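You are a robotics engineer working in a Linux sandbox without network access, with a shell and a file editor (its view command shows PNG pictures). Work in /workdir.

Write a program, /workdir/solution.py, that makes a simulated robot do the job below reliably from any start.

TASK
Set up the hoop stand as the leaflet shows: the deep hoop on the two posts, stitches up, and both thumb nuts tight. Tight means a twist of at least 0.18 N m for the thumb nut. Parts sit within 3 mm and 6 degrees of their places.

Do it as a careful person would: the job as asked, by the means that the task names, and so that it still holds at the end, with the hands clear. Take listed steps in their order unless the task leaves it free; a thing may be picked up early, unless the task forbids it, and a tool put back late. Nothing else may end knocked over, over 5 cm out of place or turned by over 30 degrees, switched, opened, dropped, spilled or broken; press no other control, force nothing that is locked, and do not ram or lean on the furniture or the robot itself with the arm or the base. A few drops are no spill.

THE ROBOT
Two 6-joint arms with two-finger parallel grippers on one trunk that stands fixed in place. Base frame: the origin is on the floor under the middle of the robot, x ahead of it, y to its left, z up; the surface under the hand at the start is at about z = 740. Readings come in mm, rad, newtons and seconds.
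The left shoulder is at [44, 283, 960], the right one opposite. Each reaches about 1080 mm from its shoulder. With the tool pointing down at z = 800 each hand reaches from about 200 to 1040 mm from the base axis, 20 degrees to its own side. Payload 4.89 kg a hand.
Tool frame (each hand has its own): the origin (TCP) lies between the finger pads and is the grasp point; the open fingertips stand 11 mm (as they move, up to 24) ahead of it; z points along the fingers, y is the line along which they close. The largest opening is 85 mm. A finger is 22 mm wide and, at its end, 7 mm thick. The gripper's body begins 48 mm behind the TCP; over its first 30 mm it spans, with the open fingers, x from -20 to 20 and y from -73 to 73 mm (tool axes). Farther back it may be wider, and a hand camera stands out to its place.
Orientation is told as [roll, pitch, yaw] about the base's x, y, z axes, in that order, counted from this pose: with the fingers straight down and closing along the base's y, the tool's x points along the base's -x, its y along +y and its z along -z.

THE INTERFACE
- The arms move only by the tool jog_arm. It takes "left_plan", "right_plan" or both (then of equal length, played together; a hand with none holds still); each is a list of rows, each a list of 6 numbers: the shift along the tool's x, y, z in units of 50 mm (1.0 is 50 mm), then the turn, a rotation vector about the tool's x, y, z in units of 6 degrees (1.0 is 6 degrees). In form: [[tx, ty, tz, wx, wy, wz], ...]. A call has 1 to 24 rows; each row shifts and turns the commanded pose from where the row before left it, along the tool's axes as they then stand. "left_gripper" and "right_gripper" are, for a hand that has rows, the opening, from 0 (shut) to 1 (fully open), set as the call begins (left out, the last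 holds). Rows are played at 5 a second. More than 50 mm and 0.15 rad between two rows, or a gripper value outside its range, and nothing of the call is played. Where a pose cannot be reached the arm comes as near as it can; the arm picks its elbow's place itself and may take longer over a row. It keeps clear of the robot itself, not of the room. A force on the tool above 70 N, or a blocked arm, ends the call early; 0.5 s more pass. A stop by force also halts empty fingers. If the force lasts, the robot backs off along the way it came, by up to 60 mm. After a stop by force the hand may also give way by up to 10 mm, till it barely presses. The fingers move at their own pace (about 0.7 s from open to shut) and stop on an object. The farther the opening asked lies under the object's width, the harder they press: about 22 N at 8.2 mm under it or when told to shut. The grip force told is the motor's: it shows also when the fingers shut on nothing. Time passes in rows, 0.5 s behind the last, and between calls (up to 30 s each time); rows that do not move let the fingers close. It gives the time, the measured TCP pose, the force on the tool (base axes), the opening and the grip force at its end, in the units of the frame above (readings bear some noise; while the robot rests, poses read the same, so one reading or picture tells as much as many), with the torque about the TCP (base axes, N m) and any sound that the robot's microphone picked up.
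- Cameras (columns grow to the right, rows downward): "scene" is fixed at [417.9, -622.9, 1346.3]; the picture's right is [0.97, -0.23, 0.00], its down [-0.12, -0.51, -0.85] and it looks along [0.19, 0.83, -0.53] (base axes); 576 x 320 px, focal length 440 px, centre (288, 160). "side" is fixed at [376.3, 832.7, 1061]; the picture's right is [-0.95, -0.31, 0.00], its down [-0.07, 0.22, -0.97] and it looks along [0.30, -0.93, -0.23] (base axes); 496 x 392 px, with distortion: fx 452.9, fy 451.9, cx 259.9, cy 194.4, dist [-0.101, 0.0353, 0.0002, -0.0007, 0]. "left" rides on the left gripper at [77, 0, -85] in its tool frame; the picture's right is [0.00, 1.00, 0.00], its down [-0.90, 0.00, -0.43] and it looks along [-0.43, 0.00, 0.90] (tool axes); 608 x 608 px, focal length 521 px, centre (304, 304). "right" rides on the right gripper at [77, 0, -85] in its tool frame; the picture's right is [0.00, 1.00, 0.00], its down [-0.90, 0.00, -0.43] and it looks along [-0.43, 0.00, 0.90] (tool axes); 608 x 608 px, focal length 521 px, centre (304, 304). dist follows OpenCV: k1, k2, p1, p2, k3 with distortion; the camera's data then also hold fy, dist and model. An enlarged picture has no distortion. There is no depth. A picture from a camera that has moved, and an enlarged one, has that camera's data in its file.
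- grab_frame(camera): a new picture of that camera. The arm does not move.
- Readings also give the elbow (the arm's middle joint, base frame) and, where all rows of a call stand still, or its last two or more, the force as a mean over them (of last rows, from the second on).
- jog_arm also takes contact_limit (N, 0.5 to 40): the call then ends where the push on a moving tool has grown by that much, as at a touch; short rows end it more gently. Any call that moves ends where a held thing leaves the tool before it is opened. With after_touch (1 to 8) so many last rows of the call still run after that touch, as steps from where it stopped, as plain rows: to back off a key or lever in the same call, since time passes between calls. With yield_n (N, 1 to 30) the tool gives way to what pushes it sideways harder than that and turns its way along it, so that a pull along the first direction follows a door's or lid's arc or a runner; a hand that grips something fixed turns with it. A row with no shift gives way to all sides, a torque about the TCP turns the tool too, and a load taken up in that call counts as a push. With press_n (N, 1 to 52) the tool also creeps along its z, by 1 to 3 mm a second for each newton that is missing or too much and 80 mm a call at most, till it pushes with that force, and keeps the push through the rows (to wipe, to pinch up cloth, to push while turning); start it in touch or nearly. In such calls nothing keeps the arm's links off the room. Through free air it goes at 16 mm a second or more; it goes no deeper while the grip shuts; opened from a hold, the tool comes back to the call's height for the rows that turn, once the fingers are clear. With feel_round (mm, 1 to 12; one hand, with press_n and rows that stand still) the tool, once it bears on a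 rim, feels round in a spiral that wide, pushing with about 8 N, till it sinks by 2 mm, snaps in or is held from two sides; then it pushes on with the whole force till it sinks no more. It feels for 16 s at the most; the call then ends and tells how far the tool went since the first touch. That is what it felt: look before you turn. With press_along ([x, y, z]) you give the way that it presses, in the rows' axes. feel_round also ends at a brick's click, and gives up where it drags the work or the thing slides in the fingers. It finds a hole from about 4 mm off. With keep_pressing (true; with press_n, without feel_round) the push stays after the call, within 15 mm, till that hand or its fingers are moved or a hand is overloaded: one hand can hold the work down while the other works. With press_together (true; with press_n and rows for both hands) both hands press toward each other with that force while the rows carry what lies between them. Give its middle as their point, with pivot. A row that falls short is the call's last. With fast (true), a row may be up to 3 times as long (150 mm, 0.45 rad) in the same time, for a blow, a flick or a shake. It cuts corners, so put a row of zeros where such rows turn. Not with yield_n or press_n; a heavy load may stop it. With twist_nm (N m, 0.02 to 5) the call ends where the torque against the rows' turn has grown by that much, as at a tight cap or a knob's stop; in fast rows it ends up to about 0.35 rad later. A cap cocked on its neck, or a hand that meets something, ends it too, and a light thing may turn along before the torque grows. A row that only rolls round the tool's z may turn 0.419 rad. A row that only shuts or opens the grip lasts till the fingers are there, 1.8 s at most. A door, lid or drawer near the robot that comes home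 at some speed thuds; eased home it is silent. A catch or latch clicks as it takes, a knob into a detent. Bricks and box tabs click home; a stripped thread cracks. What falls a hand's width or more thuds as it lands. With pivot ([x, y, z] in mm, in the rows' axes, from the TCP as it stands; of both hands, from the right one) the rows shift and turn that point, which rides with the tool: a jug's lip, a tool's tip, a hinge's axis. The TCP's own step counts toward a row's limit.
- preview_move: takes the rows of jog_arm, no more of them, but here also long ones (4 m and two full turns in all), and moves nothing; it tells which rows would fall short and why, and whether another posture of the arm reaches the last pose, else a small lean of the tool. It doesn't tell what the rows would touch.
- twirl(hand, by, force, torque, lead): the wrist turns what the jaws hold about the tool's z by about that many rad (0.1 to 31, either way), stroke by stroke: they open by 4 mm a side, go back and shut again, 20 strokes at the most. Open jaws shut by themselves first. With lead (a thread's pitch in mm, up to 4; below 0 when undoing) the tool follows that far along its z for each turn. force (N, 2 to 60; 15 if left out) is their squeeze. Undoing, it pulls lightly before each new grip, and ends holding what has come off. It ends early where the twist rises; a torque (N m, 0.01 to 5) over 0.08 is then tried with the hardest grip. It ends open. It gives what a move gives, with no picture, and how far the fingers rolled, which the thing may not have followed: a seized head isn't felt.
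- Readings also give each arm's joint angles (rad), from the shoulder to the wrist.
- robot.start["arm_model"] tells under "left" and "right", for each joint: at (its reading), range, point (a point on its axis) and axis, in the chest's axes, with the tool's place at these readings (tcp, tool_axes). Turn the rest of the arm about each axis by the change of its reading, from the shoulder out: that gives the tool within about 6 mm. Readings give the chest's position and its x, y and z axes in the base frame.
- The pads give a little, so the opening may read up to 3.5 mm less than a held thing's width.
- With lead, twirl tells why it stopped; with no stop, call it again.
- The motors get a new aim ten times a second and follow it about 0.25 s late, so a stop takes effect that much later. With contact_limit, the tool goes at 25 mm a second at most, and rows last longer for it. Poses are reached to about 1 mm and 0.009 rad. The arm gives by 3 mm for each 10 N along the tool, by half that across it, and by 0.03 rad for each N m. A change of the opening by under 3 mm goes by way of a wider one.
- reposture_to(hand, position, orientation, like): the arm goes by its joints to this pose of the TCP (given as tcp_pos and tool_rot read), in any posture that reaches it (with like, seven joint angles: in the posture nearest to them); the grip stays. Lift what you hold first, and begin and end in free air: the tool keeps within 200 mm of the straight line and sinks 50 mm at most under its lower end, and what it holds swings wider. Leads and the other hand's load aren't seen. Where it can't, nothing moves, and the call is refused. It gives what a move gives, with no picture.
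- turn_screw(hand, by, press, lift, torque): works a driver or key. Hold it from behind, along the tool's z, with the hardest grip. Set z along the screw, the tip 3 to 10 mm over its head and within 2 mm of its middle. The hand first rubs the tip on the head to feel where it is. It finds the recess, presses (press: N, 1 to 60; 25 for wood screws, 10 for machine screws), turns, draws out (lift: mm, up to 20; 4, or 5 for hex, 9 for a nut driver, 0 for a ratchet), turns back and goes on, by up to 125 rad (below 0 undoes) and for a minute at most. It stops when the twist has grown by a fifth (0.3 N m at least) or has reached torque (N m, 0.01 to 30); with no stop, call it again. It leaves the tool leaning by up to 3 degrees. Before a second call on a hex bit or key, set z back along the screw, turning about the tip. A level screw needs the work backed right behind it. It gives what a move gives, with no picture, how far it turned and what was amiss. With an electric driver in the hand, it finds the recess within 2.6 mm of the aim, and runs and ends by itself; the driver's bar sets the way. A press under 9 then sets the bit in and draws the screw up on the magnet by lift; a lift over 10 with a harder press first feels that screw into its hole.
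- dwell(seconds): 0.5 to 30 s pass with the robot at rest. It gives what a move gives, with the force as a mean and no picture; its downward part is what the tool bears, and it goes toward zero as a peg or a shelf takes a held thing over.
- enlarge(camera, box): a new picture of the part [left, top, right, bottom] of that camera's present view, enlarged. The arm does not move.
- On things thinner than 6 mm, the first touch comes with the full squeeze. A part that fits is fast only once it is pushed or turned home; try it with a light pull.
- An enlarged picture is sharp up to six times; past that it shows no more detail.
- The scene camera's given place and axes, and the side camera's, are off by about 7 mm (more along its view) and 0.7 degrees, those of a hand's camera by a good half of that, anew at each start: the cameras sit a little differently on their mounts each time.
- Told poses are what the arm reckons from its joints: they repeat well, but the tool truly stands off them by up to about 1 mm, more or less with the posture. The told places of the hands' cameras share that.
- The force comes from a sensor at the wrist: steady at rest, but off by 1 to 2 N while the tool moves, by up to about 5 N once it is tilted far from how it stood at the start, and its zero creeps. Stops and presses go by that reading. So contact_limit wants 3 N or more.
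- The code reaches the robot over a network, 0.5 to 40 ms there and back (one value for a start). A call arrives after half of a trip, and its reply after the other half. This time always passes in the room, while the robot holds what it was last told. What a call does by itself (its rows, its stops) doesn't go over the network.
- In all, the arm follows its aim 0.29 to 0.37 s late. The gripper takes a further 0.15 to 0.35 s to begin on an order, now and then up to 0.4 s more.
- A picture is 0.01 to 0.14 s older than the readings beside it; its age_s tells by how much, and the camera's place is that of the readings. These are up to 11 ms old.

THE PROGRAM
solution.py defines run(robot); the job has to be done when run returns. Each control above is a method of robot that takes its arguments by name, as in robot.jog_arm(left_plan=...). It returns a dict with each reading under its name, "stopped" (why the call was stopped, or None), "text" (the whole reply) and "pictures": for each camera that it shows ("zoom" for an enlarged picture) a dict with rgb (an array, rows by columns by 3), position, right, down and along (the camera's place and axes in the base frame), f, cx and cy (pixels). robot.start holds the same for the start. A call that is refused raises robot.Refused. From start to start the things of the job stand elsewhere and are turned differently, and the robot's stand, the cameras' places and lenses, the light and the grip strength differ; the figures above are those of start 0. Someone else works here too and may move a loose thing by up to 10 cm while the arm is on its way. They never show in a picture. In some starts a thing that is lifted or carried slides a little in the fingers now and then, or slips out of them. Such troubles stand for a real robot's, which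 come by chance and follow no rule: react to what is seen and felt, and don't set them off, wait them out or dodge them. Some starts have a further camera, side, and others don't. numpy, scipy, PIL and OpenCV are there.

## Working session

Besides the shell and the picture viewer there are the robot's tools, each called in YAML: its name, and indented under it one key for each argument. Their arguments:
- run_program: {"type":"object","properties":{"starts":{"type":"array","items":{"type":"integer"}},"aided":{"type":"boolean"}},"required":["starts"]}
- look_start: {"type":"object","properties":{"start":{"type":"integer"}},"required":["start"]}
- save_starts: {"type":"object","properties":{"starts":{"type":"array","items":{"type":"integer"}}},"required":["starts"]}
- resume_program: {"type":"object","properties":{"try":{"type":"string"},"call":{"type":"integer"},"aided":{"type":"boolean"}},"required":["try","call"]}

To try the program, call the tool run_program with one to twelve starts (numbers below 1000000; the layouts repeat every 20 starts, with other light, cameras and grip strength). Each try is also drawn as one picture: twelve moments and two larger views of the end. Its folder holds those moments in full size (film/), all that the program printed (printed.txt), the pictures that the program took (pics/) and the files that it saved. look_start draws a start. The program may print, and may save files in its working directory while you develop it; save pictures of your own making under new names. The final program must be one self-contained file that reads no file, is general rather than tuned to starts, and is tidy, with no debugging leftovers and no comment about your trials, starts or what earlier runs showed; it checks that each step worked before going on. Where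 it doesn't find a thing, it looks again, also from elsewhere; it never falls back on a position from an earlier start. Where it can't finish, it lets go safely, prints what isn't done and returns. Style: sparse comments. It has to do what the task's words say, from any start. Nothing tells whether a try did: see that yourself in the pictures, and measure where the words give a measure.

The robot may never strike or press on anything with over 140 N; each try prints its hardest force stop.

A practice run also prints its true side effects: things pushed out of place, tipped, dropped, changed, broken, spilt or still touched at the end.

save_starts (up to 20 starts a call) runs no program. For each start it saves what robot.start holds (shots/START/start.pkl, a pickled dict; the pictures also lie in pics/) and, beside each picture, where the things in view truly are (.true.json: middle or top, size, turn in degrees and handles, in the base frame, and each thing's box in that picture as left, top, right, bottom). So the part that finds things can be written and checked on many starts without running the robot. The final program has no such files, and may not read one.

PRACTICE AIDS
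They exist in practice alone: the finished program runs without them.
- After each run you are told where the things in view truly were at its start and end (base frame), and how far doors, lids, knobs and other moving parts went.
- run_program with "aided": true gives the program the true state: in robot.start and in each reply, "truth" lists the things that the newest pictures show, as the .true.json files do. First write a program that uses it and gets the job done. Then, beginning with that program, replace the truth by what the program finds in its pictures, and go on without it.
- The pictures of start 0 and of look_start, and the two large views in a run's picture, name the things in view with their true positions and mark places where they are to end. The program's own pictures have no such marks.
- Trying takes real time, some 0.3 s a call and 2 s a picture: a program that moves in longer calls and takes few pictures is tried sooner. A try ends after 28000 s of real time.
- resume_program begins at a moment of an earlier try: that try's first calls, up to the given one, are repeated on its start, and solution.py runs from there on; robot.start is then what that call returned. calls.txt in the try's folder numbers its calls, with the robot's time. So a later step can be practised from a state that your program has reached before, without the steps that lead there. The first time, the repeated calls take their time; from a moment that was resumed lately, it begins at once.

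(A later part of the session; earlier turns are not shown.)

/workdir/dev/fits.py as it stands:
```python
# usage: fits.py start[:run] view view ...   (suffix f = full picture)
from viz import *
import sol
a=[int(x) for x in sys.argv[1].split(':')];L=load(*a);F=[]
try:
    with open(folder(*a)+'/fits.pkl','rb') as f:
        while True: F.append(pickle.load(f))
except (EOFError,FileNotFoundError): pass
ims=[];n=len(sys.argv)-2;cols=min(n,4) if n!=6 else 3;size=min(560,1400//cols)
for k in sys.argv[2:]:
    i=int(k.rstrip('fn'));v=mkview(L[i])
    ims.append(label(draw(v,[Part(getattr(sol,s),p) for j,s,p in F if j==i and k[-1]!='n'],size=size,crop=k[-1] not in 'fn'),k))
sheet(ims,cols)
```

run_program:
  starts: [101,103,105,106,108,110,113,114]
  aided: true

```text
start 101: the program ran to its end; ended at 653 s after 299 calls; force stops 0; side effects: none; picture: runs/022_start101/film.png
truly, at the start (base frame, mm): hoop stand base middle [551.0, -8.0, 755.0], turned 68.0 degrees; square post middle [425.0, 118.0, 803.0], turned -90.0 degrees; square post middle [425.0, 62.0, 803.0], turned -90.0 degrees; deep embroidery hoop middle [572.0, 263.0, 748.0], turned 4.0 degrees; thumb nut middle [367.0, 87.0, 747.0], turned 108.0 degrees; thumb nut middle [422.0, 190.0, 747.0], turned 24.0 degrees; notched arm middle [540.0, -169.0, 750.0], turned -180.0 degrees; notched arm middle [540.0, -227.0, 750.0], turned 180.0 degrees; red tape gun middle [564.0, 452.0, 769.0], turned 10.0 degrees; bearing ring middle [415.0, -310.0, 745.0], turned -90.0 degrees; swift foot middle [585.0, -395.0, 789.0], turned -90.0 degrees; bearing ring middle [415.0, -380.0, 745.0], turned -90.0 degrees; hoop stand leaflet middle [813.0, 118.0, 873.0], turned -93.0 degrees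; swift knob middle [415.0, -453.0, 752.0], turned -90.0 degrees; skein swift leaflet middle [834.0, -375.0, 873.0], turned -90.0 degrees; brown carton right top flap middle [600.0, 630.0, 744.0], turned to -0.0 degrees (shut 90.0, open 0.0)
truly, at the end (base frame, mm): hoop stand base middle [551.0, -8.0, 755.0], turned 68.0 degrees; square post middle [518.0, -89.0, 813.0], turned -115.0 degrees; square post middle [584.0, 74.0, 813.0], turned 67.0 degrees; deep embroidery hoop middle [557.0, -10.0, 863.0], turned -112.0 degrees; thumb nut middle [518.0, -89.0, 883.0], turned 23.0 degrees; thumb nut middle [584.0, 74.0, 883.0], turned -32.0 degrees; swift peg middle [435.0, -575.0, 786.0], turned -90.0 degrees; swift peg middle [485.0, -575.0, 786.0], turned -90.0 degrees; swift peg middle [535.0, -575.0, 786.0], turned -90.0 degrees; swift knob middle [415.0, -453.0, 752.0], turned -90.0 degrees; swift peg middle [585.0, -575.0, 786.0], turned -90.0 degrees; bearing ring middle [415.0, -380.0, 745.0], turned -90.0 degrees; red tape gun middle [564.0, 452.0, 769.0], turned 10.0 degrees; brown carton right bottom flap middle [440.0, 630.0, 744.0], turned to -0.0 degrees (shut 90.0, open 0.0); swift foot middle [585.0, -395.0, 789.0], turned -90.0 degrees; bearing ring middle [415.0, -310.0, 745.0], turned -90.0 degrees
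truly, parts that move: brown carton right top flap turns from 90 (shut) to 0 (open) degrees: -0 at the start, -0 to -0 on the way, -0 at the end; brown carton right bottom flap turns from 90 (shut) to 0 (open) degrees: -0 at the start, -0 to -0 on the way, -0 at the end; brown carton back bottom flap turns from 90 (shut) to 0 (open) degrees: 0 at the start, 0 to 0 on the way, 0 at the end; brown carton right wall turns from 90 (shut) to 0 (open) degrees: 2 at the start, 2 to 2 on the way, 2 at the end; brown carton back wall turns from 90 (shut) to 0 (open) degrees: 178 at the start, 178 to 178 on the way, 178 at the end; brown carton back top flap turns from 90 (shut) to 0 (open) degrees: 0 at the start, 0 to 0 on the way, 0 at the end; brown carton front bottom flap turns from 90 (shut) to 0 (open) degrees: 0 at the start, 0 to 0 on the way, 0 at the end
Setback: the left hand was stopped in row 6 (left hand): the held thing left the tool; the commanded pose is now the measured one.
Setback: the left hand was made to drop it.
The hoop stand is set up.

start 103: the program did not end by itself; ended at 499 s after 216 calls; force stops 0; side effects: none; picture: runs/022_start103/film.png
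truly, at the start (base frame, mm): hoop stand base middle [622.0, -40.0, 755.0], turned 44.0 degrees; square post middle [475.0, 18.0, 803.0], turned -90.0 degrees; square post middle [475.0, -38.0, 803.0], turned -90.0 degrees; deep embroidery hoop middle [632.0, 167.0, 748.0], turned -3.0 degrees; thumb nut middle [461.0, -151.0, 747.0], turned 8.0 degrees; thumb nut middle [440.0, 133.0, 747.0], turned 75.0 degrees; red tape gun middle [614.0, 352.0, 769.0], turned 10.0 degrees; notched arm middle [590.0, -327.0, 750.0], turned 180.0 degrees; notched arm middle [590.0, -269.0, 750.0], turned -180.0 degrees; bearing ring middle [465.0, -410.0, 745.0], turned -90.0 degrees; bearing ring middle [465.0, -480.0, 745.0], turned -90.0 degrees; hoop stand leaflet middle [852.0, 32.0, 873.0], turned -90.0 degrees; swift foot middle [635.0, -495.0, 789.0], turned -90.0 degrees; swift knob middle [465.0, -553.0, 752.0], turned -90.0 degrees; brown carton right top flap middle [650.0, 530.0, 744.0], turned to -0.0 degrees (shut 90.0, open 0.0); brown carton right wall middle [570.0, 530.0, 744.0], turned to 2.0 degrees (shut 90.0, open 0.0)
truly, at the end (base frame, mm): hoop stand base middle [622.0, -40.0, 755.0], turned 44.0 degrees; square post middle [559.0, -101.0, 813.0], turned 135.0 degrees; square post middle [685.0, 21.0, 813.0], turned -136.0 degrees; deep embroidery hoop middle [605.0, 107.0, 748.0], turned 27.0 degrees; thumb nut middle [461.0, -151.0, 747.0], turned 8.0 degrees; thumb nut middle [440.0, 133.0, 747.0], turned 75.0 degrees; bearing ring middle [465.0, -480.0, 745.0], turned -90.0 degrees; swift knob middle [465.0, -553.0, 752.0], turned -90.0 degrees; bearing ring middle [465.0, -410.0, 745.0], turned -90.0 degrees; swift peg middle [485.0, -675.0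, 786.0], turned -90.0 degrees; red tape gun middle [614.0, 352.0, 769.0], turned 10.0 degrees; hoop stand leaflet middle [852.0, 32.0, 873.0], turned -90.0 degrees; swift peg middle [535.0, -675.0, 786.0], turned -90.0 degrees; swift foot middle [635.0, -495.0, 789.0], turned -90.0 degrees; swift peg middle [585.0, -675.0, 786.0], turned -90.0 degrees; notched arm middle [590.0, -327.0, 750.0], turned 180.0 degrees
truly, parts that move: brown carton right top flap turns from 90 (shut) to 0 (open) degrees: -0 at the start, -0 to -0 on the way, -0 at the end; brown carton right wall turns from 90 (shut) to 0 (open) degrees: 2 at the start, 2 to 2 on the way, 2 at the end; brown carton back bottom flap turns from 90 (shut) to 0 (open) degrees: 0 at the start, 0 to 0 on the way, 0 at the end; brown carton back wall turns from 90 (shut) to 0 (open) degrees: 178 at the start, 178 to 178 on the way, 178 at the end; brown carton back top flap turns from 90 (shut) to 0 (open) degrees: 0 at the start, 0 to 0 on the way, 0 at the end; brown carton front bottom flap turns from 90 (shut) to 0 (open) degrees: 0 at the start, 0 to 0 on the way, 0 at the end; brown carton left bottom flap turns from 90 (shut) to 0 (open) degrees: 0 at the start, 0 to 0 on the way, 0 at the end; brown carton left wall turns from 90 (shut) to 0 (open) degrees: 2 at the start, 2 to 2 on the way, 2 at the end
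Setback: the left hand was made to drop it.
Setback: the left hand was made to drop it.

start 105: the program ran to its end; ended at 684 s after 288 calls; force stops 0; side effects: none; picture: runs/022_start105/film.png
truly, at the start (base frame, mm): hoop stand base middle [788.0, -66.0, 755.0], turned -92.0 degrees; square post middle [575.0, 68.0, 803.0], turned -90.0 degrees; square post middle [575.0, 12.0, 803.0], turned -90.0 degrees; deep embroidery hoop middle [631.0, 202.0, 748.0], turned 6.0 degrees; thumb nut middle [589.0, -94.0, 747.0], turned 61.0 degrees; thumb nut middle [650.0, 25.0, 747.0], turned -20.0 degrees; bearing ring middle [565.0, -360.0, 745.0], turned -90.0 degrees; notched arm middle [690.0, -219.0, 750.0], turned -180.0 degrees; notched arm middle [690.0, -277.0, 750.0], turned 180.0 degrees; bearing ring middle [565.0, -430.0, 745.0], turned -90.0 degrees; red tape gun middle [714.0, 402.0, 769.0], turned 10.0 degrees; swift knob middle [565.0, -503.0, 752.0], turned -90.0 degrees; swift foot middle [735.0, -445.0, 789.0], turned -90.0 degrees
truly, at the end (base frame, mm): hoop stand base middle [788.0, -66.0, 755.0], turned -92.0 degrees; square post middle [791.0, 22.0, 813.0], turned -94.0 degrees; square post middle [784.0, -154.0, 813.0], turned 86.0 degrees; deep embroidery hoop middle [792.0, -66.0, 863.0], turned -92.0 degrees; thumb nut middle [784.0, -154.0, 883.0], turned -4.0 degrees; thumb nut middle [791.0, 22.0, 883.0], turned -49.0 degrees; swift knob middle [565.0, -503.0, 752.0], turned -90.0 degrees; swift peg middle [585.0, -625.0, 786.0], turned -90.0 degrees; bearing ring middle [565.0, -430.0, 745.0], turned -90.0 degrees; bearing ring middle [565.0, -360.0, 745.0], turned -90.0 degrees; brown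 carton back bottom flap middle [586.0, 610.0, 751.0], turned to 0.0 degrees (shut 90.0, open 0.0); swift peg middle [635.0, -625.0, 786.0], turned -90.0 degrees; swift peg middle [685.0, -625.0, 786.0], turned -90.0 degrees; brown carton back wall middle [670.0, 610.0, 751.0], turned to 178.0 degrees (shut 90.0, open 0.0); red tape gun middle [714.0, 402.0, 769.0], turned 10.0 degrees; swift foot middle [735.0, -445.0, 789.0], turned -90.0 degrees
truly, parts that move: brown carton back bottom flap turns from 90 (shut) to 0 (open) degrees: 0 at the start, 0 to 0 on the way, 0 at the end; brown carton back wall turns from 90 (shut) to 0 (open) degrees: 178 at the start, 178 to 178 on the way, 178 at the end; brown carton right bottom flap turns from 90 (shut) to 0 (open) degrees: -0 at the start, -0 to -0 on the way, -0 at the end; brown carton right wall turns from 90 (shut) to 0 (open) degrees: 2 at the start, 2 to 2 on the way, 2 at the end
Setback: the left hand was made to drop it.
Setback: the left hand was stopped in row 3 (left hand): the held thing left the tool; the commanded pose is now the measured one.
Setback: the right hand was made to drop it.
The hoop stand is set up.

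start 106: the program ran to its end; ended at 600 s after 273 calls; force stops 0; side effects: none; picture: runs/022_start106/film.png
truly, at the start (base frame, mm): hoop stand base middle [804.0, -17.0, 755.0], turned 82.0 degrees; square post middle [575.0, 118.0, 803.0], turned -90.0 degrees; square post middle [575.0, 62.0, 803.0], turned -90.0 degrees; deep embroidery hoop middle [745.0, 241.0, 748.0], turned -90.0 degrees; thumb nut middle [649.0, 17.0, 747.0], turned -137.0 degrees; thumb nut middle [615.0, 249.0, 747.0], turned -154.0 degrees; notched arm middle [690.0, -227.0, 750.0], turned -180.0 degrees; swift foot middle [735.0, -395.0, 789.0], turned -90.0 degrees; bearing ring middle [565.0, -310.0, 745.0], turned -90.0 degrees; notched arm middle [690.0, -169.0, 750.0], turned -180.0 degrees; bearing ring middle [565.0, -380.0, 745.0], turned -90.0 degrees; swift knob middle [565.0, -453.0, 752.0], turned -90.0 degrees; red tape gun middle [714.0, 452.0, 769.0], turned 10.0 degrees; swift peg middle [685.0, -575.0, 786.0], turned -90.0 degrees; swift peg middle [735.0, -575.0, 786.0], turned -90.0 degrees; skein swift leaflet middle [984.0, -375.0, 873.0], turned -90.0 degrees
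truly, at the end (base frame, mm): hoop stand base middle [804.0, -17.0, 755.0], turned 82.0 degrees; square post middle [815.0, 70.0, 813.0], turned 81.0 degrees; square post middle [792.0, -105.0, 813.0], turned 80.0 degrees; deep embroidery hoop middle [810.0, -18.0, 863.0], turned -98.0 degrees; thumb nut middle [792.0, -105.0, 883.0], turned 154.0 degrees; thumb nut middle [815.0, 70.0, 883.0], turned -52.0 degrees; swift peg middle [585.0, -575.0, 786.0], turned -90.0 degrees; swift knob middle [565.0, -453.0, 752.0], turned -90.0 degrees; swift peg middle [635.0, -575.0, 786.0], turned -90.0 degrees; bearing ring middle [565.0, -380.0, 745.0], turned -90.0 degrees; swift peg middle [685.0, -575.0, 786.0], turned -90.0 degrees; bearing ring middle [565.0, -310.0, 745.0], turned -90.0 degrees; brown carton back bottom flap middle [586.0, 660.0, 751.0], turned to 0.0 degrees (shut 90.0, open 0.0); swift peg middle [735.0, -575.0, 786.0], turned -90.0 degrees; red tape gun middle [714.0, 452.0, 769.0], turned 10.0 degrees; brown carton back wall middle [670.0, 660.0, 751.0], turned to 178.0 degrees (shut 90.0, open 0.0)
truly, parts that move: brown carton back bottom flap turns from 90 (shut) to 0 (open) degrees: 0 at the start, 0 to 0 on the way, 0 at the end; brown carton back wall turns from 90 (shut) to 0 (open) degrees: 178 at the start, 178 to 178 on the way, 178 at the end; brown carton back top flap turns from 90 (shut) to 0 (open) degrees: 0 at the start, 0 to 0 on the way, 0 at the end
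Setback: the right hand was made to drop it.
Setback: the left hand was made to drop it.
The hoop stand is set up.

start 108: the program ran to its end; ended at 661 s after 272 calls; force stops 0; side effects: hs hoop was dropped, not set down; hs nut0 was dropped, not set down; picture: runs/022_start108/film.png
truly, at the start (base frame, mm): hoop stand base middle [640.0, -57.0, 755.0], turned -98.0 degrees; square post middle [525.0, 18.0, 803.0], turned -90.0 degrees; square post middle [525.0, -38.0, 803.0], turned -90.0 degrees; deep embroidery hoop middle [626.0, 163.0, 748.0], turned 5.0 degrees; thumb nut middle [499.0, -172.0, 747.0], turned -156.0 degrees; thumb nut middle [464.0, -3.0, 747.0], turned -179.0 degrees; swift foot middle [685.0, -495.0, 789.0], turned -90.0 degrees; notched arm middle [640.0, -327.0, 750.0], turned 180.0 degrees; bearing ring middle [515.0, -410.0, 745.0], turned -90.0 degrees; bearing ring middle [515.0, -480.0, 745.0], turned -90.0 degrees; notched arm middle [640.0, -269.0, 750.0], turned -180.0 degrees; swift knob middle [515.0, -553.0, 752.0], turned -90.0 degrees; swift peg middle [635.0, -675.0, 786.0], turned -90.0 degrees; swift peg middle [585.0, -675.0, 786.0], turned -90.0 degrees; swift peg middle [685.0, -675.0, 786.0], turned -90.0 degrees; swift peg middle [535.0, -675.0, 786.0], turned -90.0 degrees
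truly, at the end (base frame, mm): hoop stand base middle [640.0, -57.0, 755.0], turned -98.0 degrees; square post middle [652.0, 30.0, 813.0], turned -100.0 degrees; square post middle [628.0, -144.0, 813.0], turned 82.0 degrees; deep embroidery hoop middle [645.0, -57.0, 863.0], turned -98.0 degrees; thumb nut middle [652.0, 30.0, 883.0], turned 160.0 degrees; thumb nut middle [628.0, -144.0, 883.0], turned -8.0 degrees; bearing ring middle [515.0, -480.0, 745.0], turned -90.0 degrees; swift knob middle [515.0, -553.0, 752.0], turned -90.0 degrees; bearing ring middle [515.0, -410.0, 745.0], turned -90.0 degrees; brown carton back bottom flap middle [536.0, 560.0, 751.0], turned to 0.0 degrees (shut 90.0, open 0.0); brown carton right bottom flap middle [540.0, 530.0, 744.0], turned to -0.0 degrees (shut 90.0, open 0.0); swift peg middle [535.0, -675.0, 786.0], turned -90.0 degrees; swift peg middle [585.0, -675.0, 786.0], turned -90.0 degrees; brown carton right wall middle [620.0, 530.0, 744.0], turned to 2.0 degrees (shut 90.0, open 0.0); brown carton back wall middle [620.0, 560.0, 751.0], turned to 178.0 degrees (shut 90.0, open 0.0); swift peg middle [635.0, -675.0, 786.0], turned -90.0 degrees
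truly, parts that move: brown carton back bottom flap turns from 90 (shut) to 0 (open) degrees: 0 at the start, 0 to 0 on the way, 0 at the end; brown carton right bottom flap turns from 90 (shut) to 0 (open) degrees: -0 at the start, -0 to -0 on the way, -0 at the end; brown carton right wall turns from 90 (shut) to 0 (open) degrees: 2 at the start, 2 to 2 on the way, 2 at the end; brown carton back wall turns from 90 (shut) to 0 (open) degrees: 178 at the start, 178 to 178 on the way, 178 at the end; brown carton front bottom flap turns from 90 (shut) to 0 (open) degrees: 0 at the start, 0 to 0 on the way, 0 at the end; brown carton left bottom flap turns from 90 (shut) to 0 (open) degrees: 0 at the start, 0 to 0 on the way, 0 at the end; brown carton back top flap turns from 90 (shut) to 0 (open) degrees: 0 at the start, 0 to 0 on the way, 0 at the end; brown carton left wall turns from 90 (shut) to 0 (open) degrees: 2 at the start, 2 to 2 on the way, 2 at the end
Setback: the left hand was made to drop it.
Setback: the right hand was made to drop it.
The hoop stand is set up.

start 110: the program ran to its end; ended at 931 s after 366 calls; force stops 0; side effects: none; picture: runs/022_start110/film.png
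truly, at the start (base frame, mm): hoop stand base middle [707.0, -86.0, 755.0], turned 84.0 degrees; square post middle [525.0, 18.0, 803.0], turned -90.0 degrees; square post middle [525.0, -38.0, 803.0], turned -90.0 degrees; deep embroidery hoop middle [656.0, 151.0, 748.0], turned 6.0 degrees; thumb nut middle [533.0, -111.0, 747.0], turned 11.0 degrees; thumb nut middle [504.0, 95.0, 747.0], turned 68.0 degrees; red tape gun middle [664.0, 352.0, 769.0], turned 10.0 degrees; notched arm middle [640.0, -327.0, 750.0], turned -180.0 degrees; notched arm middle [640.0, -269.0, 750.0], turned -180.0 degrees; bearing ring middle [515.0, -410.0, 745.0], turned -90.0 degrees; swift foot middle [685.0, -495.0, 789.0], turned -90.0 degrees; bearing ring middle [515.0, -480.0, 745.0], turned -90.0 degrees; hoop stand leaflet middle [913.0, 27.0, 873.0], turned -89.0 degrees; swift knob middle [515.0, -553.0, 752.0], turned -90.0 degrees; skein swift leaflet middle [934.0, -475.0, 873.0], turned -90.0 degrees; brown carton right wall middle [620.0, 530.0, 744.0], turned to 2.0 degrees (shut 90.0, open 0.0)
truly, at the end (base frame, mm): hoop stand base middle [707.0, -86.0, 755.0], turned 84.0 degrees; square post middle [716.0, 1.0, 813.0], turned -99.0 degrees; square post middle [698.0, -174.0, 813.0], turned 82.0 degrees; deep embroidery hoop middle [712.0, -87.0, 863.0], turned -96.0 degrees; thumb nut middle [716.0, 1.0, 883.0], turned 19.0 degrees; thumb nut middle [698.0, -174.0, 883.0], turned -118.0 degrees; bearing ring middle [515.0, -480.0, 745.0], turned -90.0 degrees; swift knob middle [515.0, -553.0, 752.0], turned -90.0 degrees; bearing ring middle [515.0, -410.0, 745.0], turned -90.0 degrees; brown carton back bottom flap middle [536.0, 560.0, 751.0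], turned to 0.0 degrees (shut 90.0, open 0.0); brown carton right bottom flap middle [540.0, 530.0, 744.0], turned to -0.0 degrees (shut 90.0, open 0.0); swift peg middle [535.0, -675.0, 786.0], turned -90.0 degrees; swift peg middle [585.0, -675.0, 786.0], turned -90.0 degrees; brown carton right wall middle [620.0, 530.0, 744.0], turned to 2.0 degrees (shut 90.0, open 0.0); brown carton back wall middle [620.0, 560.0, 751.0], turned to 178.0 degrees (shut 90.0, open 0.0); swift foot middle [685.0, -495.0, 789.0], turned -90.0 degrees
truly, parts that move: brown carton right wall turns from 90 (shut) to 0 (open) degrees: 2 at the start, 2 to 2 on the way, 2 at the end; brown carton right bottom flap turns from 90 (shut) to 0 (open) degrees: -0 at the start, -0 to -0 on the way, -0 at the end; brown carton back bottom flap turns from 90 (shut) to 0 (open) degrees: 0 at the start, 0 to 0 on the way, 0 at the end; brown carton back wall turns from 90 (shut) to 0 (open) degrees: 178 at the start, 178 to 178 on the way, 178 at the end; brown carton front bottom flap turns from 90 (shut) to 0 (open) degrees: 0 at the start, 0 to 0 on the way, 0 at the end; brown carton left bottom flap turns from 90 (shut) to 0 (open) degrees: 0 at the start, 0 to 0 on the way, 0 at the end; brown carton back top flap turns from 90 (shut) to 0 (open) degrees: 0 at the start, 0 to 0 on the way, 0 at the end; brown carton left wall turns from 90 (shut) to 0 (open) degrees: 2 at the start, 2 to 2 on the way, 2 at the end
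Setback: the right hand was made to drop it.
Setback: the left hand was stopped in row 2 (left hand): the held thing left the tool; the commanded pose is now the measured one.
Setback: the fingers missed the thumb nut.
Setback: the left hand was made to drop it.
Setback: the right hand was stopped in row 15 (right hand): the held thing left the tool; the commanded pose is now the measured one.
The hoop stand is set up.

start 113: the program ran to its end; ended at 614 s after 257 calls; force stops 0; side effects: none; picture: runs/022_start113/film.png
truly, at the start (base frame, mm): hoop stand base middle [643.0, -58.0, 755.0], turned -89.0 degrees; square post middle [475.0, 18.0, 803.0], turned -90.0 degrees; square post middle [475.0, -38.0, 803.0], turned -90.0 degrees; deep embroidery hoop middle [621.0, 174.0, 748.0], turned 1.0 degrees; thumb nut middle [553.0, -92.0, 747.0], turned 27.0 degrees; thumb nut middle [467.0, -111.0, 747.0], turned -69.0 degrees; notched arm middle [590.0, -269.0, 750.0], turned -180.0 degrees; notched arm middle [590.0, -327.0, 750.0], turned 180.0 degrees; red tape gun middle [614.0, 352.0, 769.0], turned 10.0 degrees; bearing ring middle [465.0, -410.0, 745.0], turned -90.0 degrees; hoop stand leaflet middle [872.0, 24.0, 873.0], turned -90.0 degrees; swift foot middle [635.0, -495.0, 789.0], turned -90.0 degrees; bearing ring middle [465.0, -480.0, 745.0], turned -90.0 degrees; skein swift leaflet middle [884.0, -475.0, 873.0], turned -90.0 degrees; swift knob middle [465.0, -553.0, 752.0], turned -90.0 degrees
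truly, at the end (base frame, mm): hoop stand base middle [643.0, -58.0, 755.0], turned -89.0 degrees; square post middle [642.0, 30.0, 813.0], turned -91.0 degrees; square post middle [645.0, -146.0, 813.0], turned 89.0 degrees; deep embroidery hoop middle [649.0, -57.0, 863.0], turned -89.0 degrees; thumb nut middle [642.0, 30.0, 883.0], turned -145.0 degrees; thumb nut middle [645.0, -146.0, 883.0], turned -131.0 degrees; bearing ring middle [465.0, -480.0, 745.0], turned -90.0 degrees; swift knob middle [465.0, -553.0, 752.0], turned -90.0 degrees; bearing ring middle [465.0, -410.0, 745.0], turned -90.0 degrees; swift peg middle [485.0, -675.0, 786.0], turned -90.0 degrees; swift peg middle [535.0, -675.0, 786.0], turned -90.0 degrees; swift peg middle [585.0, -675.0, 786.0], turned -90.0 degrees; swift foot middle [635.0, -495.0, 789.0], turned -90.0 degrees; red tape gun middle [614.0, 352.0, 769.0], turned 10.0 degrees; notched arm middle [590.0, -327.0, 750.0], turned 180.0 degrees; swift peg middle [635.0, -675.0, 786.0], turned -90.0 degrees
Setback: the right hand was made to drop it.
Setback: the right hand was made to drop it.
The hoop stand is set up.

start 114: the program ran to its end; ended at 1178 s after 395 calls; force stops 0; side effects: none; picture: runs/022_start114/film.png
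truly, at the start (base frame, mm): hoop stand base middle [783.0, 50.0, 755.0], turned 12.0 degrees; square post middle [625.0, 68.0, 803.0], turned -90.0 degrees; square post middle [625.0, 12.0, 803.0], turned -90.0 degrees; deep embroidery hoop middle [760.0, 217.0, 748.0], turned 1.0 degrees; thumb nut middle [759.0, -102.0, 747.0], turned 29.0 degrees; thumb nut middle [621.0, 258.0, 747.0], turned 51.0 degrees; notched arm middle [740.0, -277.0, 750.0], turned -180.0 degrees; bearing ring middle [615.0, -360.0, 745.0], turned -90.0 degrees; notched arm middle [740.0, -219.0, 750.0], turned -180.0 degrees; bearing ring middle [615.0, -430.0, 745.0], turned -90.0 degrees; swift foot middle [785.0, -445.0, 789.0], turned -90.0 degrees; swift knob middle [615.0, -503.0, 752.0], turned -90.0 degrees; red tape gun middle [764.0, 402.0, 769.0], turned 10.0 degrees; swift peg middle [685.0, -625.0, 786.0], turned -90.0 degrees; swift peg middle [635.0, -625.0, 786.0], turned -90.0 degrees; swift peg middle [735.0, -625.0, 786.0], turned -90.0 degrees
truly, at the end (base frame, mm): hoop stand base middle [783.0, 50.0, 755.0], turned 12.0 degrees; square post middle [697.0, 31.0, 813.0], turned -78.0 degrees; square post middle [870.0, 265.0, 752.0], turned 30.0 degrees; deep embroidery hoop middle [760.0, 217.0, 748.0], turned 1.0 degrees; thumb nut middle [759.0, -102.0, 747.0], turned 29.0 degrees; thumb nut middle [621.0, 258.0, 747.0], turned 51.0 degrees; swift knob middle [615.0, -503.0, 752.0], turned -90.0 degrees; swift peg middle [635.0, -625.0, 786.0], turned -90.0 degrees; bearing ring middle [615.0, -430.0, 745.0], turned -90.0 degrees; bearing ring middle [615.0, -360.0, 745.0], turned -90.0 degrees; brown carton right bottom flap middle [640.0, 580.0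, 744.0], turned to -0.0 degrees (shut 90.0, open 0.0); brown carton back bottom flap middle [636.0, 610.0, 751.0], turned to 0.0 degrees (shut 90.0, open 0.0); swift peg middle [685.0, -625.0, 786.0], turned -90.0 degrees; swift peg middle [735.0, -625.0, 786.0], turned -90.0 degrees; brown carton right wall middle [720.0, 580.0, 744.0], turned to 2.0 degrees (shut 90.0, open 0.0); brown carton back wall middle [720.0, 610.0, 751.0], turned to 178.0 degrees (shut 90.0, open 0.0)
truly, parts that move: brown carton right bottom flap turns from 90 (shut) to 0 (open) degrees: -0 at the start, -0 to -0 on the way, -0 at the end; brown carton back bottom flap turns from 90 (shut) to 0 (open) degrees: 0 at the start, 0 to 0 on the way, 0 at the end; brown carton right wall turns from 90 (shut) to 0 (open) degrees: 2 at the start, 2 to 2 on the way, 2 at the end; brown carton back wall turns from 90 (shut) to 0 (open) degrees: 178 at the start, 178 to 178 on the way, 178 at the end; brown carton back top flap turns from 90 (shut) to 0 (open) degrees: 0 at the start, 0 to 0 on the way, 0 at the end; brown carton right top flap turns from 90 (shut) to 0 (open) degrees: -0 at the start, -0 to -0 on the way, -0 at the end; brown carton left top flap turns from 90 (shut) to 0 (open) degrees: 0 at the start, 0 to 0 on the way, 0 at the end; brown carton left wall turns from 90 (shut) to 0 (open) degrees: 2 at the start, 2 to 2 on the way, 2 at the end
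Setback: the stand is not where it was.
Setback: the left hand was made to drop it.
Setback: a post was not found.
Setback: the fingers met something on the way to the post.
Setback: the fingers met something on the way to the post.
Setback: the post is not where it was.
Setback: the fingers met something on the way to the post.
Not done: a post is not in its place.
Not done: a hoop is not in its place.
Not done: a thumb nut is not in its place.
Not done: a thumb nut is not in its place.
```

```bash
cd /workdir; ls -la runs/022_start103; tail -4 runs/022_start103/calls.txt | cut -c1-250; cat runs/022_start103/printed.txt | tail; tail -5 runs/022_start103/log.txt | cut -c1-200; dev/lg 022_start103 150; free -m; df -h /workdir /tmp; echo; dev/lg 022_start114 150 | head -40
```

```text
total 15876
drwxr-xr-x  4 agent agent     4096 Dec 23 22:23 .
drwxr-xr-x 75 agent agent     4096 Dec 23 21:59 ..
-rw-r--r--  1 agent agent     4391 Jan  1  1970 calls.txt
drwxr-xr-x  2 agent agent     4096 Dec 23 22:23 film
-rw-r--r--  1 agent agent  1518103 Jan  1  1970 film.png
-rw-r--r--  1 agent agent     4949 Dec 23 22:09 fits.pkl
-rw-r--r--  1 agent agent    25498 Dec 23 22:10 log.txt
drwxr-xr-x  2 agent agent     4096 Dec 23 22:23 pics
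-rw-r--r--  1 agent agent       88 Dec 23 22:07 printed.txt
-rw-r--r--  1 agent agent    85548 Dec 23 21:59 solution.py
-rw-r--r--  1 agent agent     3454 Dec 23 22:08 states.pkl
-rw-r--r--  1 agent agent 14571631 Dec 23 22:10 views.pkl
213 496.0 s jog_arm
214 496.0 s grab_frame
215 499.1 s jog_arm
216 499.1 s grab_frame
Setback: the left hand was made to drop it.
Setback: the left hand was made to drop it.
  #211 jog_arm l 4 {'left_gripper': 1.0} t 492.9 [578.1, 176.4, 985.8] [-0.003, 0.003, -1.06] F [0.0, 0.3, 1.8] T [-0.07, 0.02, 0.01] w 85.2 0.2  
  view 72 left
  #213 jog_arm l 12 {'left_gripper': 1.0} t 496.0 [527.6, 157.5, 966.7] [-0.006, -0.195, -0.255] F [-1.0, 0.4, 1.5] T [-0.06, -0.1, 0.01] w 85.2 0.1  
  view 73 left
  #215 jog_arm l 12 {'left_gripper': 1.0} t 499.1 [562.7, 115.7, 986.2] [0.0, 0.004, 0.537] F [0.2, 0.1, 1.0] T [-0.04, 0.03, -0.01] w 85.2 0.1  
< read 00000 TRUE
> take  post p[474,17,760] [4 from 9.448]
!! DROP post [548  -48 885]
< read 00000 TRUE
> take  post p[537,-18,760] [4 from 7.685]
> take  post p[474,-38,760] [4 from 8.123]
> take  hoop h[631,162,739] [4 from 12]
!! DROP hoop [547   9.2 926]
< read 11000 TRUE
< strays 475@[642,130,756]
< identify  v58 h[606,102,739] r[-0.006,-0.003,0.469] [0.85 0.98 0.94 0.95] lost 1
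< strays 578@[640,128,757]
               total        used        free      shared  buff/cache   available
Mem:            3984         352        3513          13         349        3631
Swap:              0           0           0
Filesystem      Size  Used Avail Use% Mounted on
/dev/vda        252G  6.0G   76G   8% /
/dev/vda        252G  6.0G   76G   8% /

< read 00000 TRUE
> take  post p[624,67,759] [4 from 10]
!! track the stand is not where it was v28 b[782,48,769] [1.   0.29 0.95  nan]
< read 00000 TRUE
> take  post p[624,67,759] [4 from 10]
> take  post p[625,11,759] [4 from 10]
!! DROP post [868  67 892]
< read 10000 TRUE post [916,81,795] y-75 t72
< strays 836@[898,76,792]
< identify  v53 p[876,68,785] r[-0.205,1.571,0] [0.23 0.82] lost 1
< strays 659@[898,75,790] 127@[807,368,790]
< identify  v66 p[871,70,787] r[-0.147,1.571,0] [0.3  0.74] lost 1
< identify  v71 p[797,370,783] [0.1  0.54] lost 1
!! fill a post was not found 
< read 10000 TRUE post [916,81,795] y-75 t72
< strays 872@[896,76,792]
< identify  v84 p[876,68,786] r[-2.003,0.155,-1.543] [0.21 0.8 ] lost 1
< strays 690@[898,76,791] 154@[804,370,789]
< identify  v97 p[873,69,782] r[-1.305,-0,-1.317] [0.59 0.88] lost 0
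< detour ([4 from 20],[891,226,752] z[-0.5,0.87,0])  
> take  post p[873,69,782] r[-1.305,-0,-1.317] [4 from 20]
> take  post p[891,226,752] r[-2.094,1.571,0] [4 from 40]
!! take the fingers met something on the way to the post 
< read 10000 TRUE post [870,265,752] y30 t90
< strays 1091@[867,254,766]
< identify  v114 p[891,227,752] r[-1.042,-1.571,0] [0.87 0.96] lost 0
> take  post p[891,227,752] r[-1.042,-1.571,0] [4 from 41]
!! take the fingers met something on the way to the post 
< read 10000 TRUE post [870,265,752] y30 t90
< strays 1060@[865,254,767]
< identify  v129 p[891,227,751] r[1.567,-0.015,-2.611] [0.77 0.96] lost 0
> take  post p[891,227,752] r[1.571,-0,-2.613] [4 from 41]
!! take the post is not where it was v135 p[895,222,752] r[-1.001,-1.571,0] [0.09  nan 0.06  nan]
< read 10000 TRUE post [870,265,752] y30 t90
< strays 1088@[865,254,768]
< identify  v144 p[891,227,751] r[1.571,-0,-2.613] [0.86 0.96] lost 0
> take  post p[891,227,752] r[1.571,-0,-2.613] [4 from 42]
!! take the fingers met something on the way to the post 
```

```bash
cd /workdir; grep -v '  view' runs/022_start114/log.txt | grep -B3 'met something' | cut -c1-330 | head -14; grep -n "^LEAFLET" -A3 dev/src/1_shapes.py; grep -n "^def gripper" -A22 dev/src/1_shapes.py; cd dev; export OMP_NUM_THREADS=1; python3 fits.py 114:022 28f 97f 104f 105f 119f 135f
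```

```text
  #272 jog_arm l 1 {} t 771.5 [786.0, 406.8, 919.3] [0.002, -0.768, -1.042] F [1.8, -1.8, -0.2] T [0.19, 0.12, 0.0] w 45.8 0.2  
  #273 jog_arm l 24 {'contact_limit': 4.0} t 777.1 [828.7, 335.6, 833.4] [0.002, -0.768, -1.042] F [1.5, -1.7, -0.1] T [0.21, 0.1, 0.02] w 45.8 0.0  
  #274 jog_arm l 11 {'contact_limit': 4.0} t 780.2 [846.5, 305.2, 797.7] [0.002, -0.764, -1.042] F [1.7, -2.0, -0.1] T [0.23, 0.12, 0.0] w 45.8 0.0 STOP stopped in row 11 (left hand): the force on the tool changed by as much as was asked; the commanded pose now lies on the row's line, as far along as the tool got {'stopped in ro
!! take the fingers met something on the way to the post 
--
  #309 jog_arm l 11 {'contact_limit': 4.0} t 899.9 [847.9, 302.2, 794.3] [0.005, 0.775, 2.103] F [2.0, -1.6, -0.3] T [0.2, 0.14, -0.04] w 45.8 0.1  
  #311 jog_arm l 1 {} t 901.4 [847.8, 302.3, 794.4] [0.005, 0.775, 2.103] F [2.2, -1.9, -0.1] T [0.23, 0.17, -0.05] w 45.8 0.1  
  #312 jog_arm l 9 {'contact_limit': 4.0} t 904.2 [860.5, 282.0, 770.7] [0.0, 0.766, 2.102] F [2.0, -2.1, 0.7] T [0.29, 0.16, -0.01] w 45.8 0.0 STOP stopped in row 9 (left hand): the force on the tool changed by as much as was asked; the commanded pose now lies on the row's line, as far along as the tool got {'stopped in row 9 (
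!! take the fingers met something on the way to the post 
--
  #389 jog_arm l 11 {'contact_limit': 4.0} t 1161.8 [835.8, 322.5, 793.5] [0.007, 0.773, 2.11] F [1.6, -2.2, 0.0] T [0.29, 0.14, 0.04] w 45.8 0.0  
  #391 jog_arm l 1 {} t 1163.3 [835.4, 323.3, 793.4] [0.007, 0.773, 2.11] F [1.9, -2.2, -0.3] T [0.26, 0.15, 0.02] w 45.8 0.0  
  #392 jog_arm l 9 {'contact_limit': 4.0} t 1165.9 [847.3, 304.3, 770.6] [0.005, 0.77, 2.108] F [1.9, -2.4, 0.6] T [0.3, 0.15, 0.01] w 45.8 0.0 STOP stopped in row 9 (left hand): the force on the tool changed by as much as was asked; the commanded pose now lies on the row's line, as far along as the tool got {'stopped in row 9 (
!! take the fingers met something on the way to the post 
270:LEAFLET = Shape('leaflet', [Box((1, 0, 170), (1, 600, 170), spacing=20.0)])
271-
272-
273-def fingertip(opening):
279:def gripper(opening, trail=0.0):
280-    """The gripper, drawn out backward by trail to cover its way in."""
281-    tip, gap = fingertip(opening), opening / 2
282-    solids = []
283-    for side in (-1, 1):
284-        solids += [Box((0, side * (gap + 4), tip - 19), (11, 4, 19)),
285-                   Box((0, side * (gap + 11), tip - 26), (8, 4, 20)),
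286-                   Box((0, side * (gap + 15), tip - 50), (17, 16, 12)),
287-                   Box((0, side * 36, -78), (20, 36, 34))]
288-    solids += [Drum(42, -200, -72), Box((-45, 0, -107), (9, 21, 22)), Box((70, 0, -100), (30, 22, 25))]
289-    for solid in solids:
290-        solid.centre[2] -= trail / 2
291-        solid.half[2] += trail / 2
292-    return Shape('gripper', solids)
293-
294-
295-class Part:
296-    def __init__(self, shape, pose):
297-        self.shape, self.pose = shape, pose
298-
299-    @property
300-    def place(self):
301-        return self.pose[:3, 3]
```

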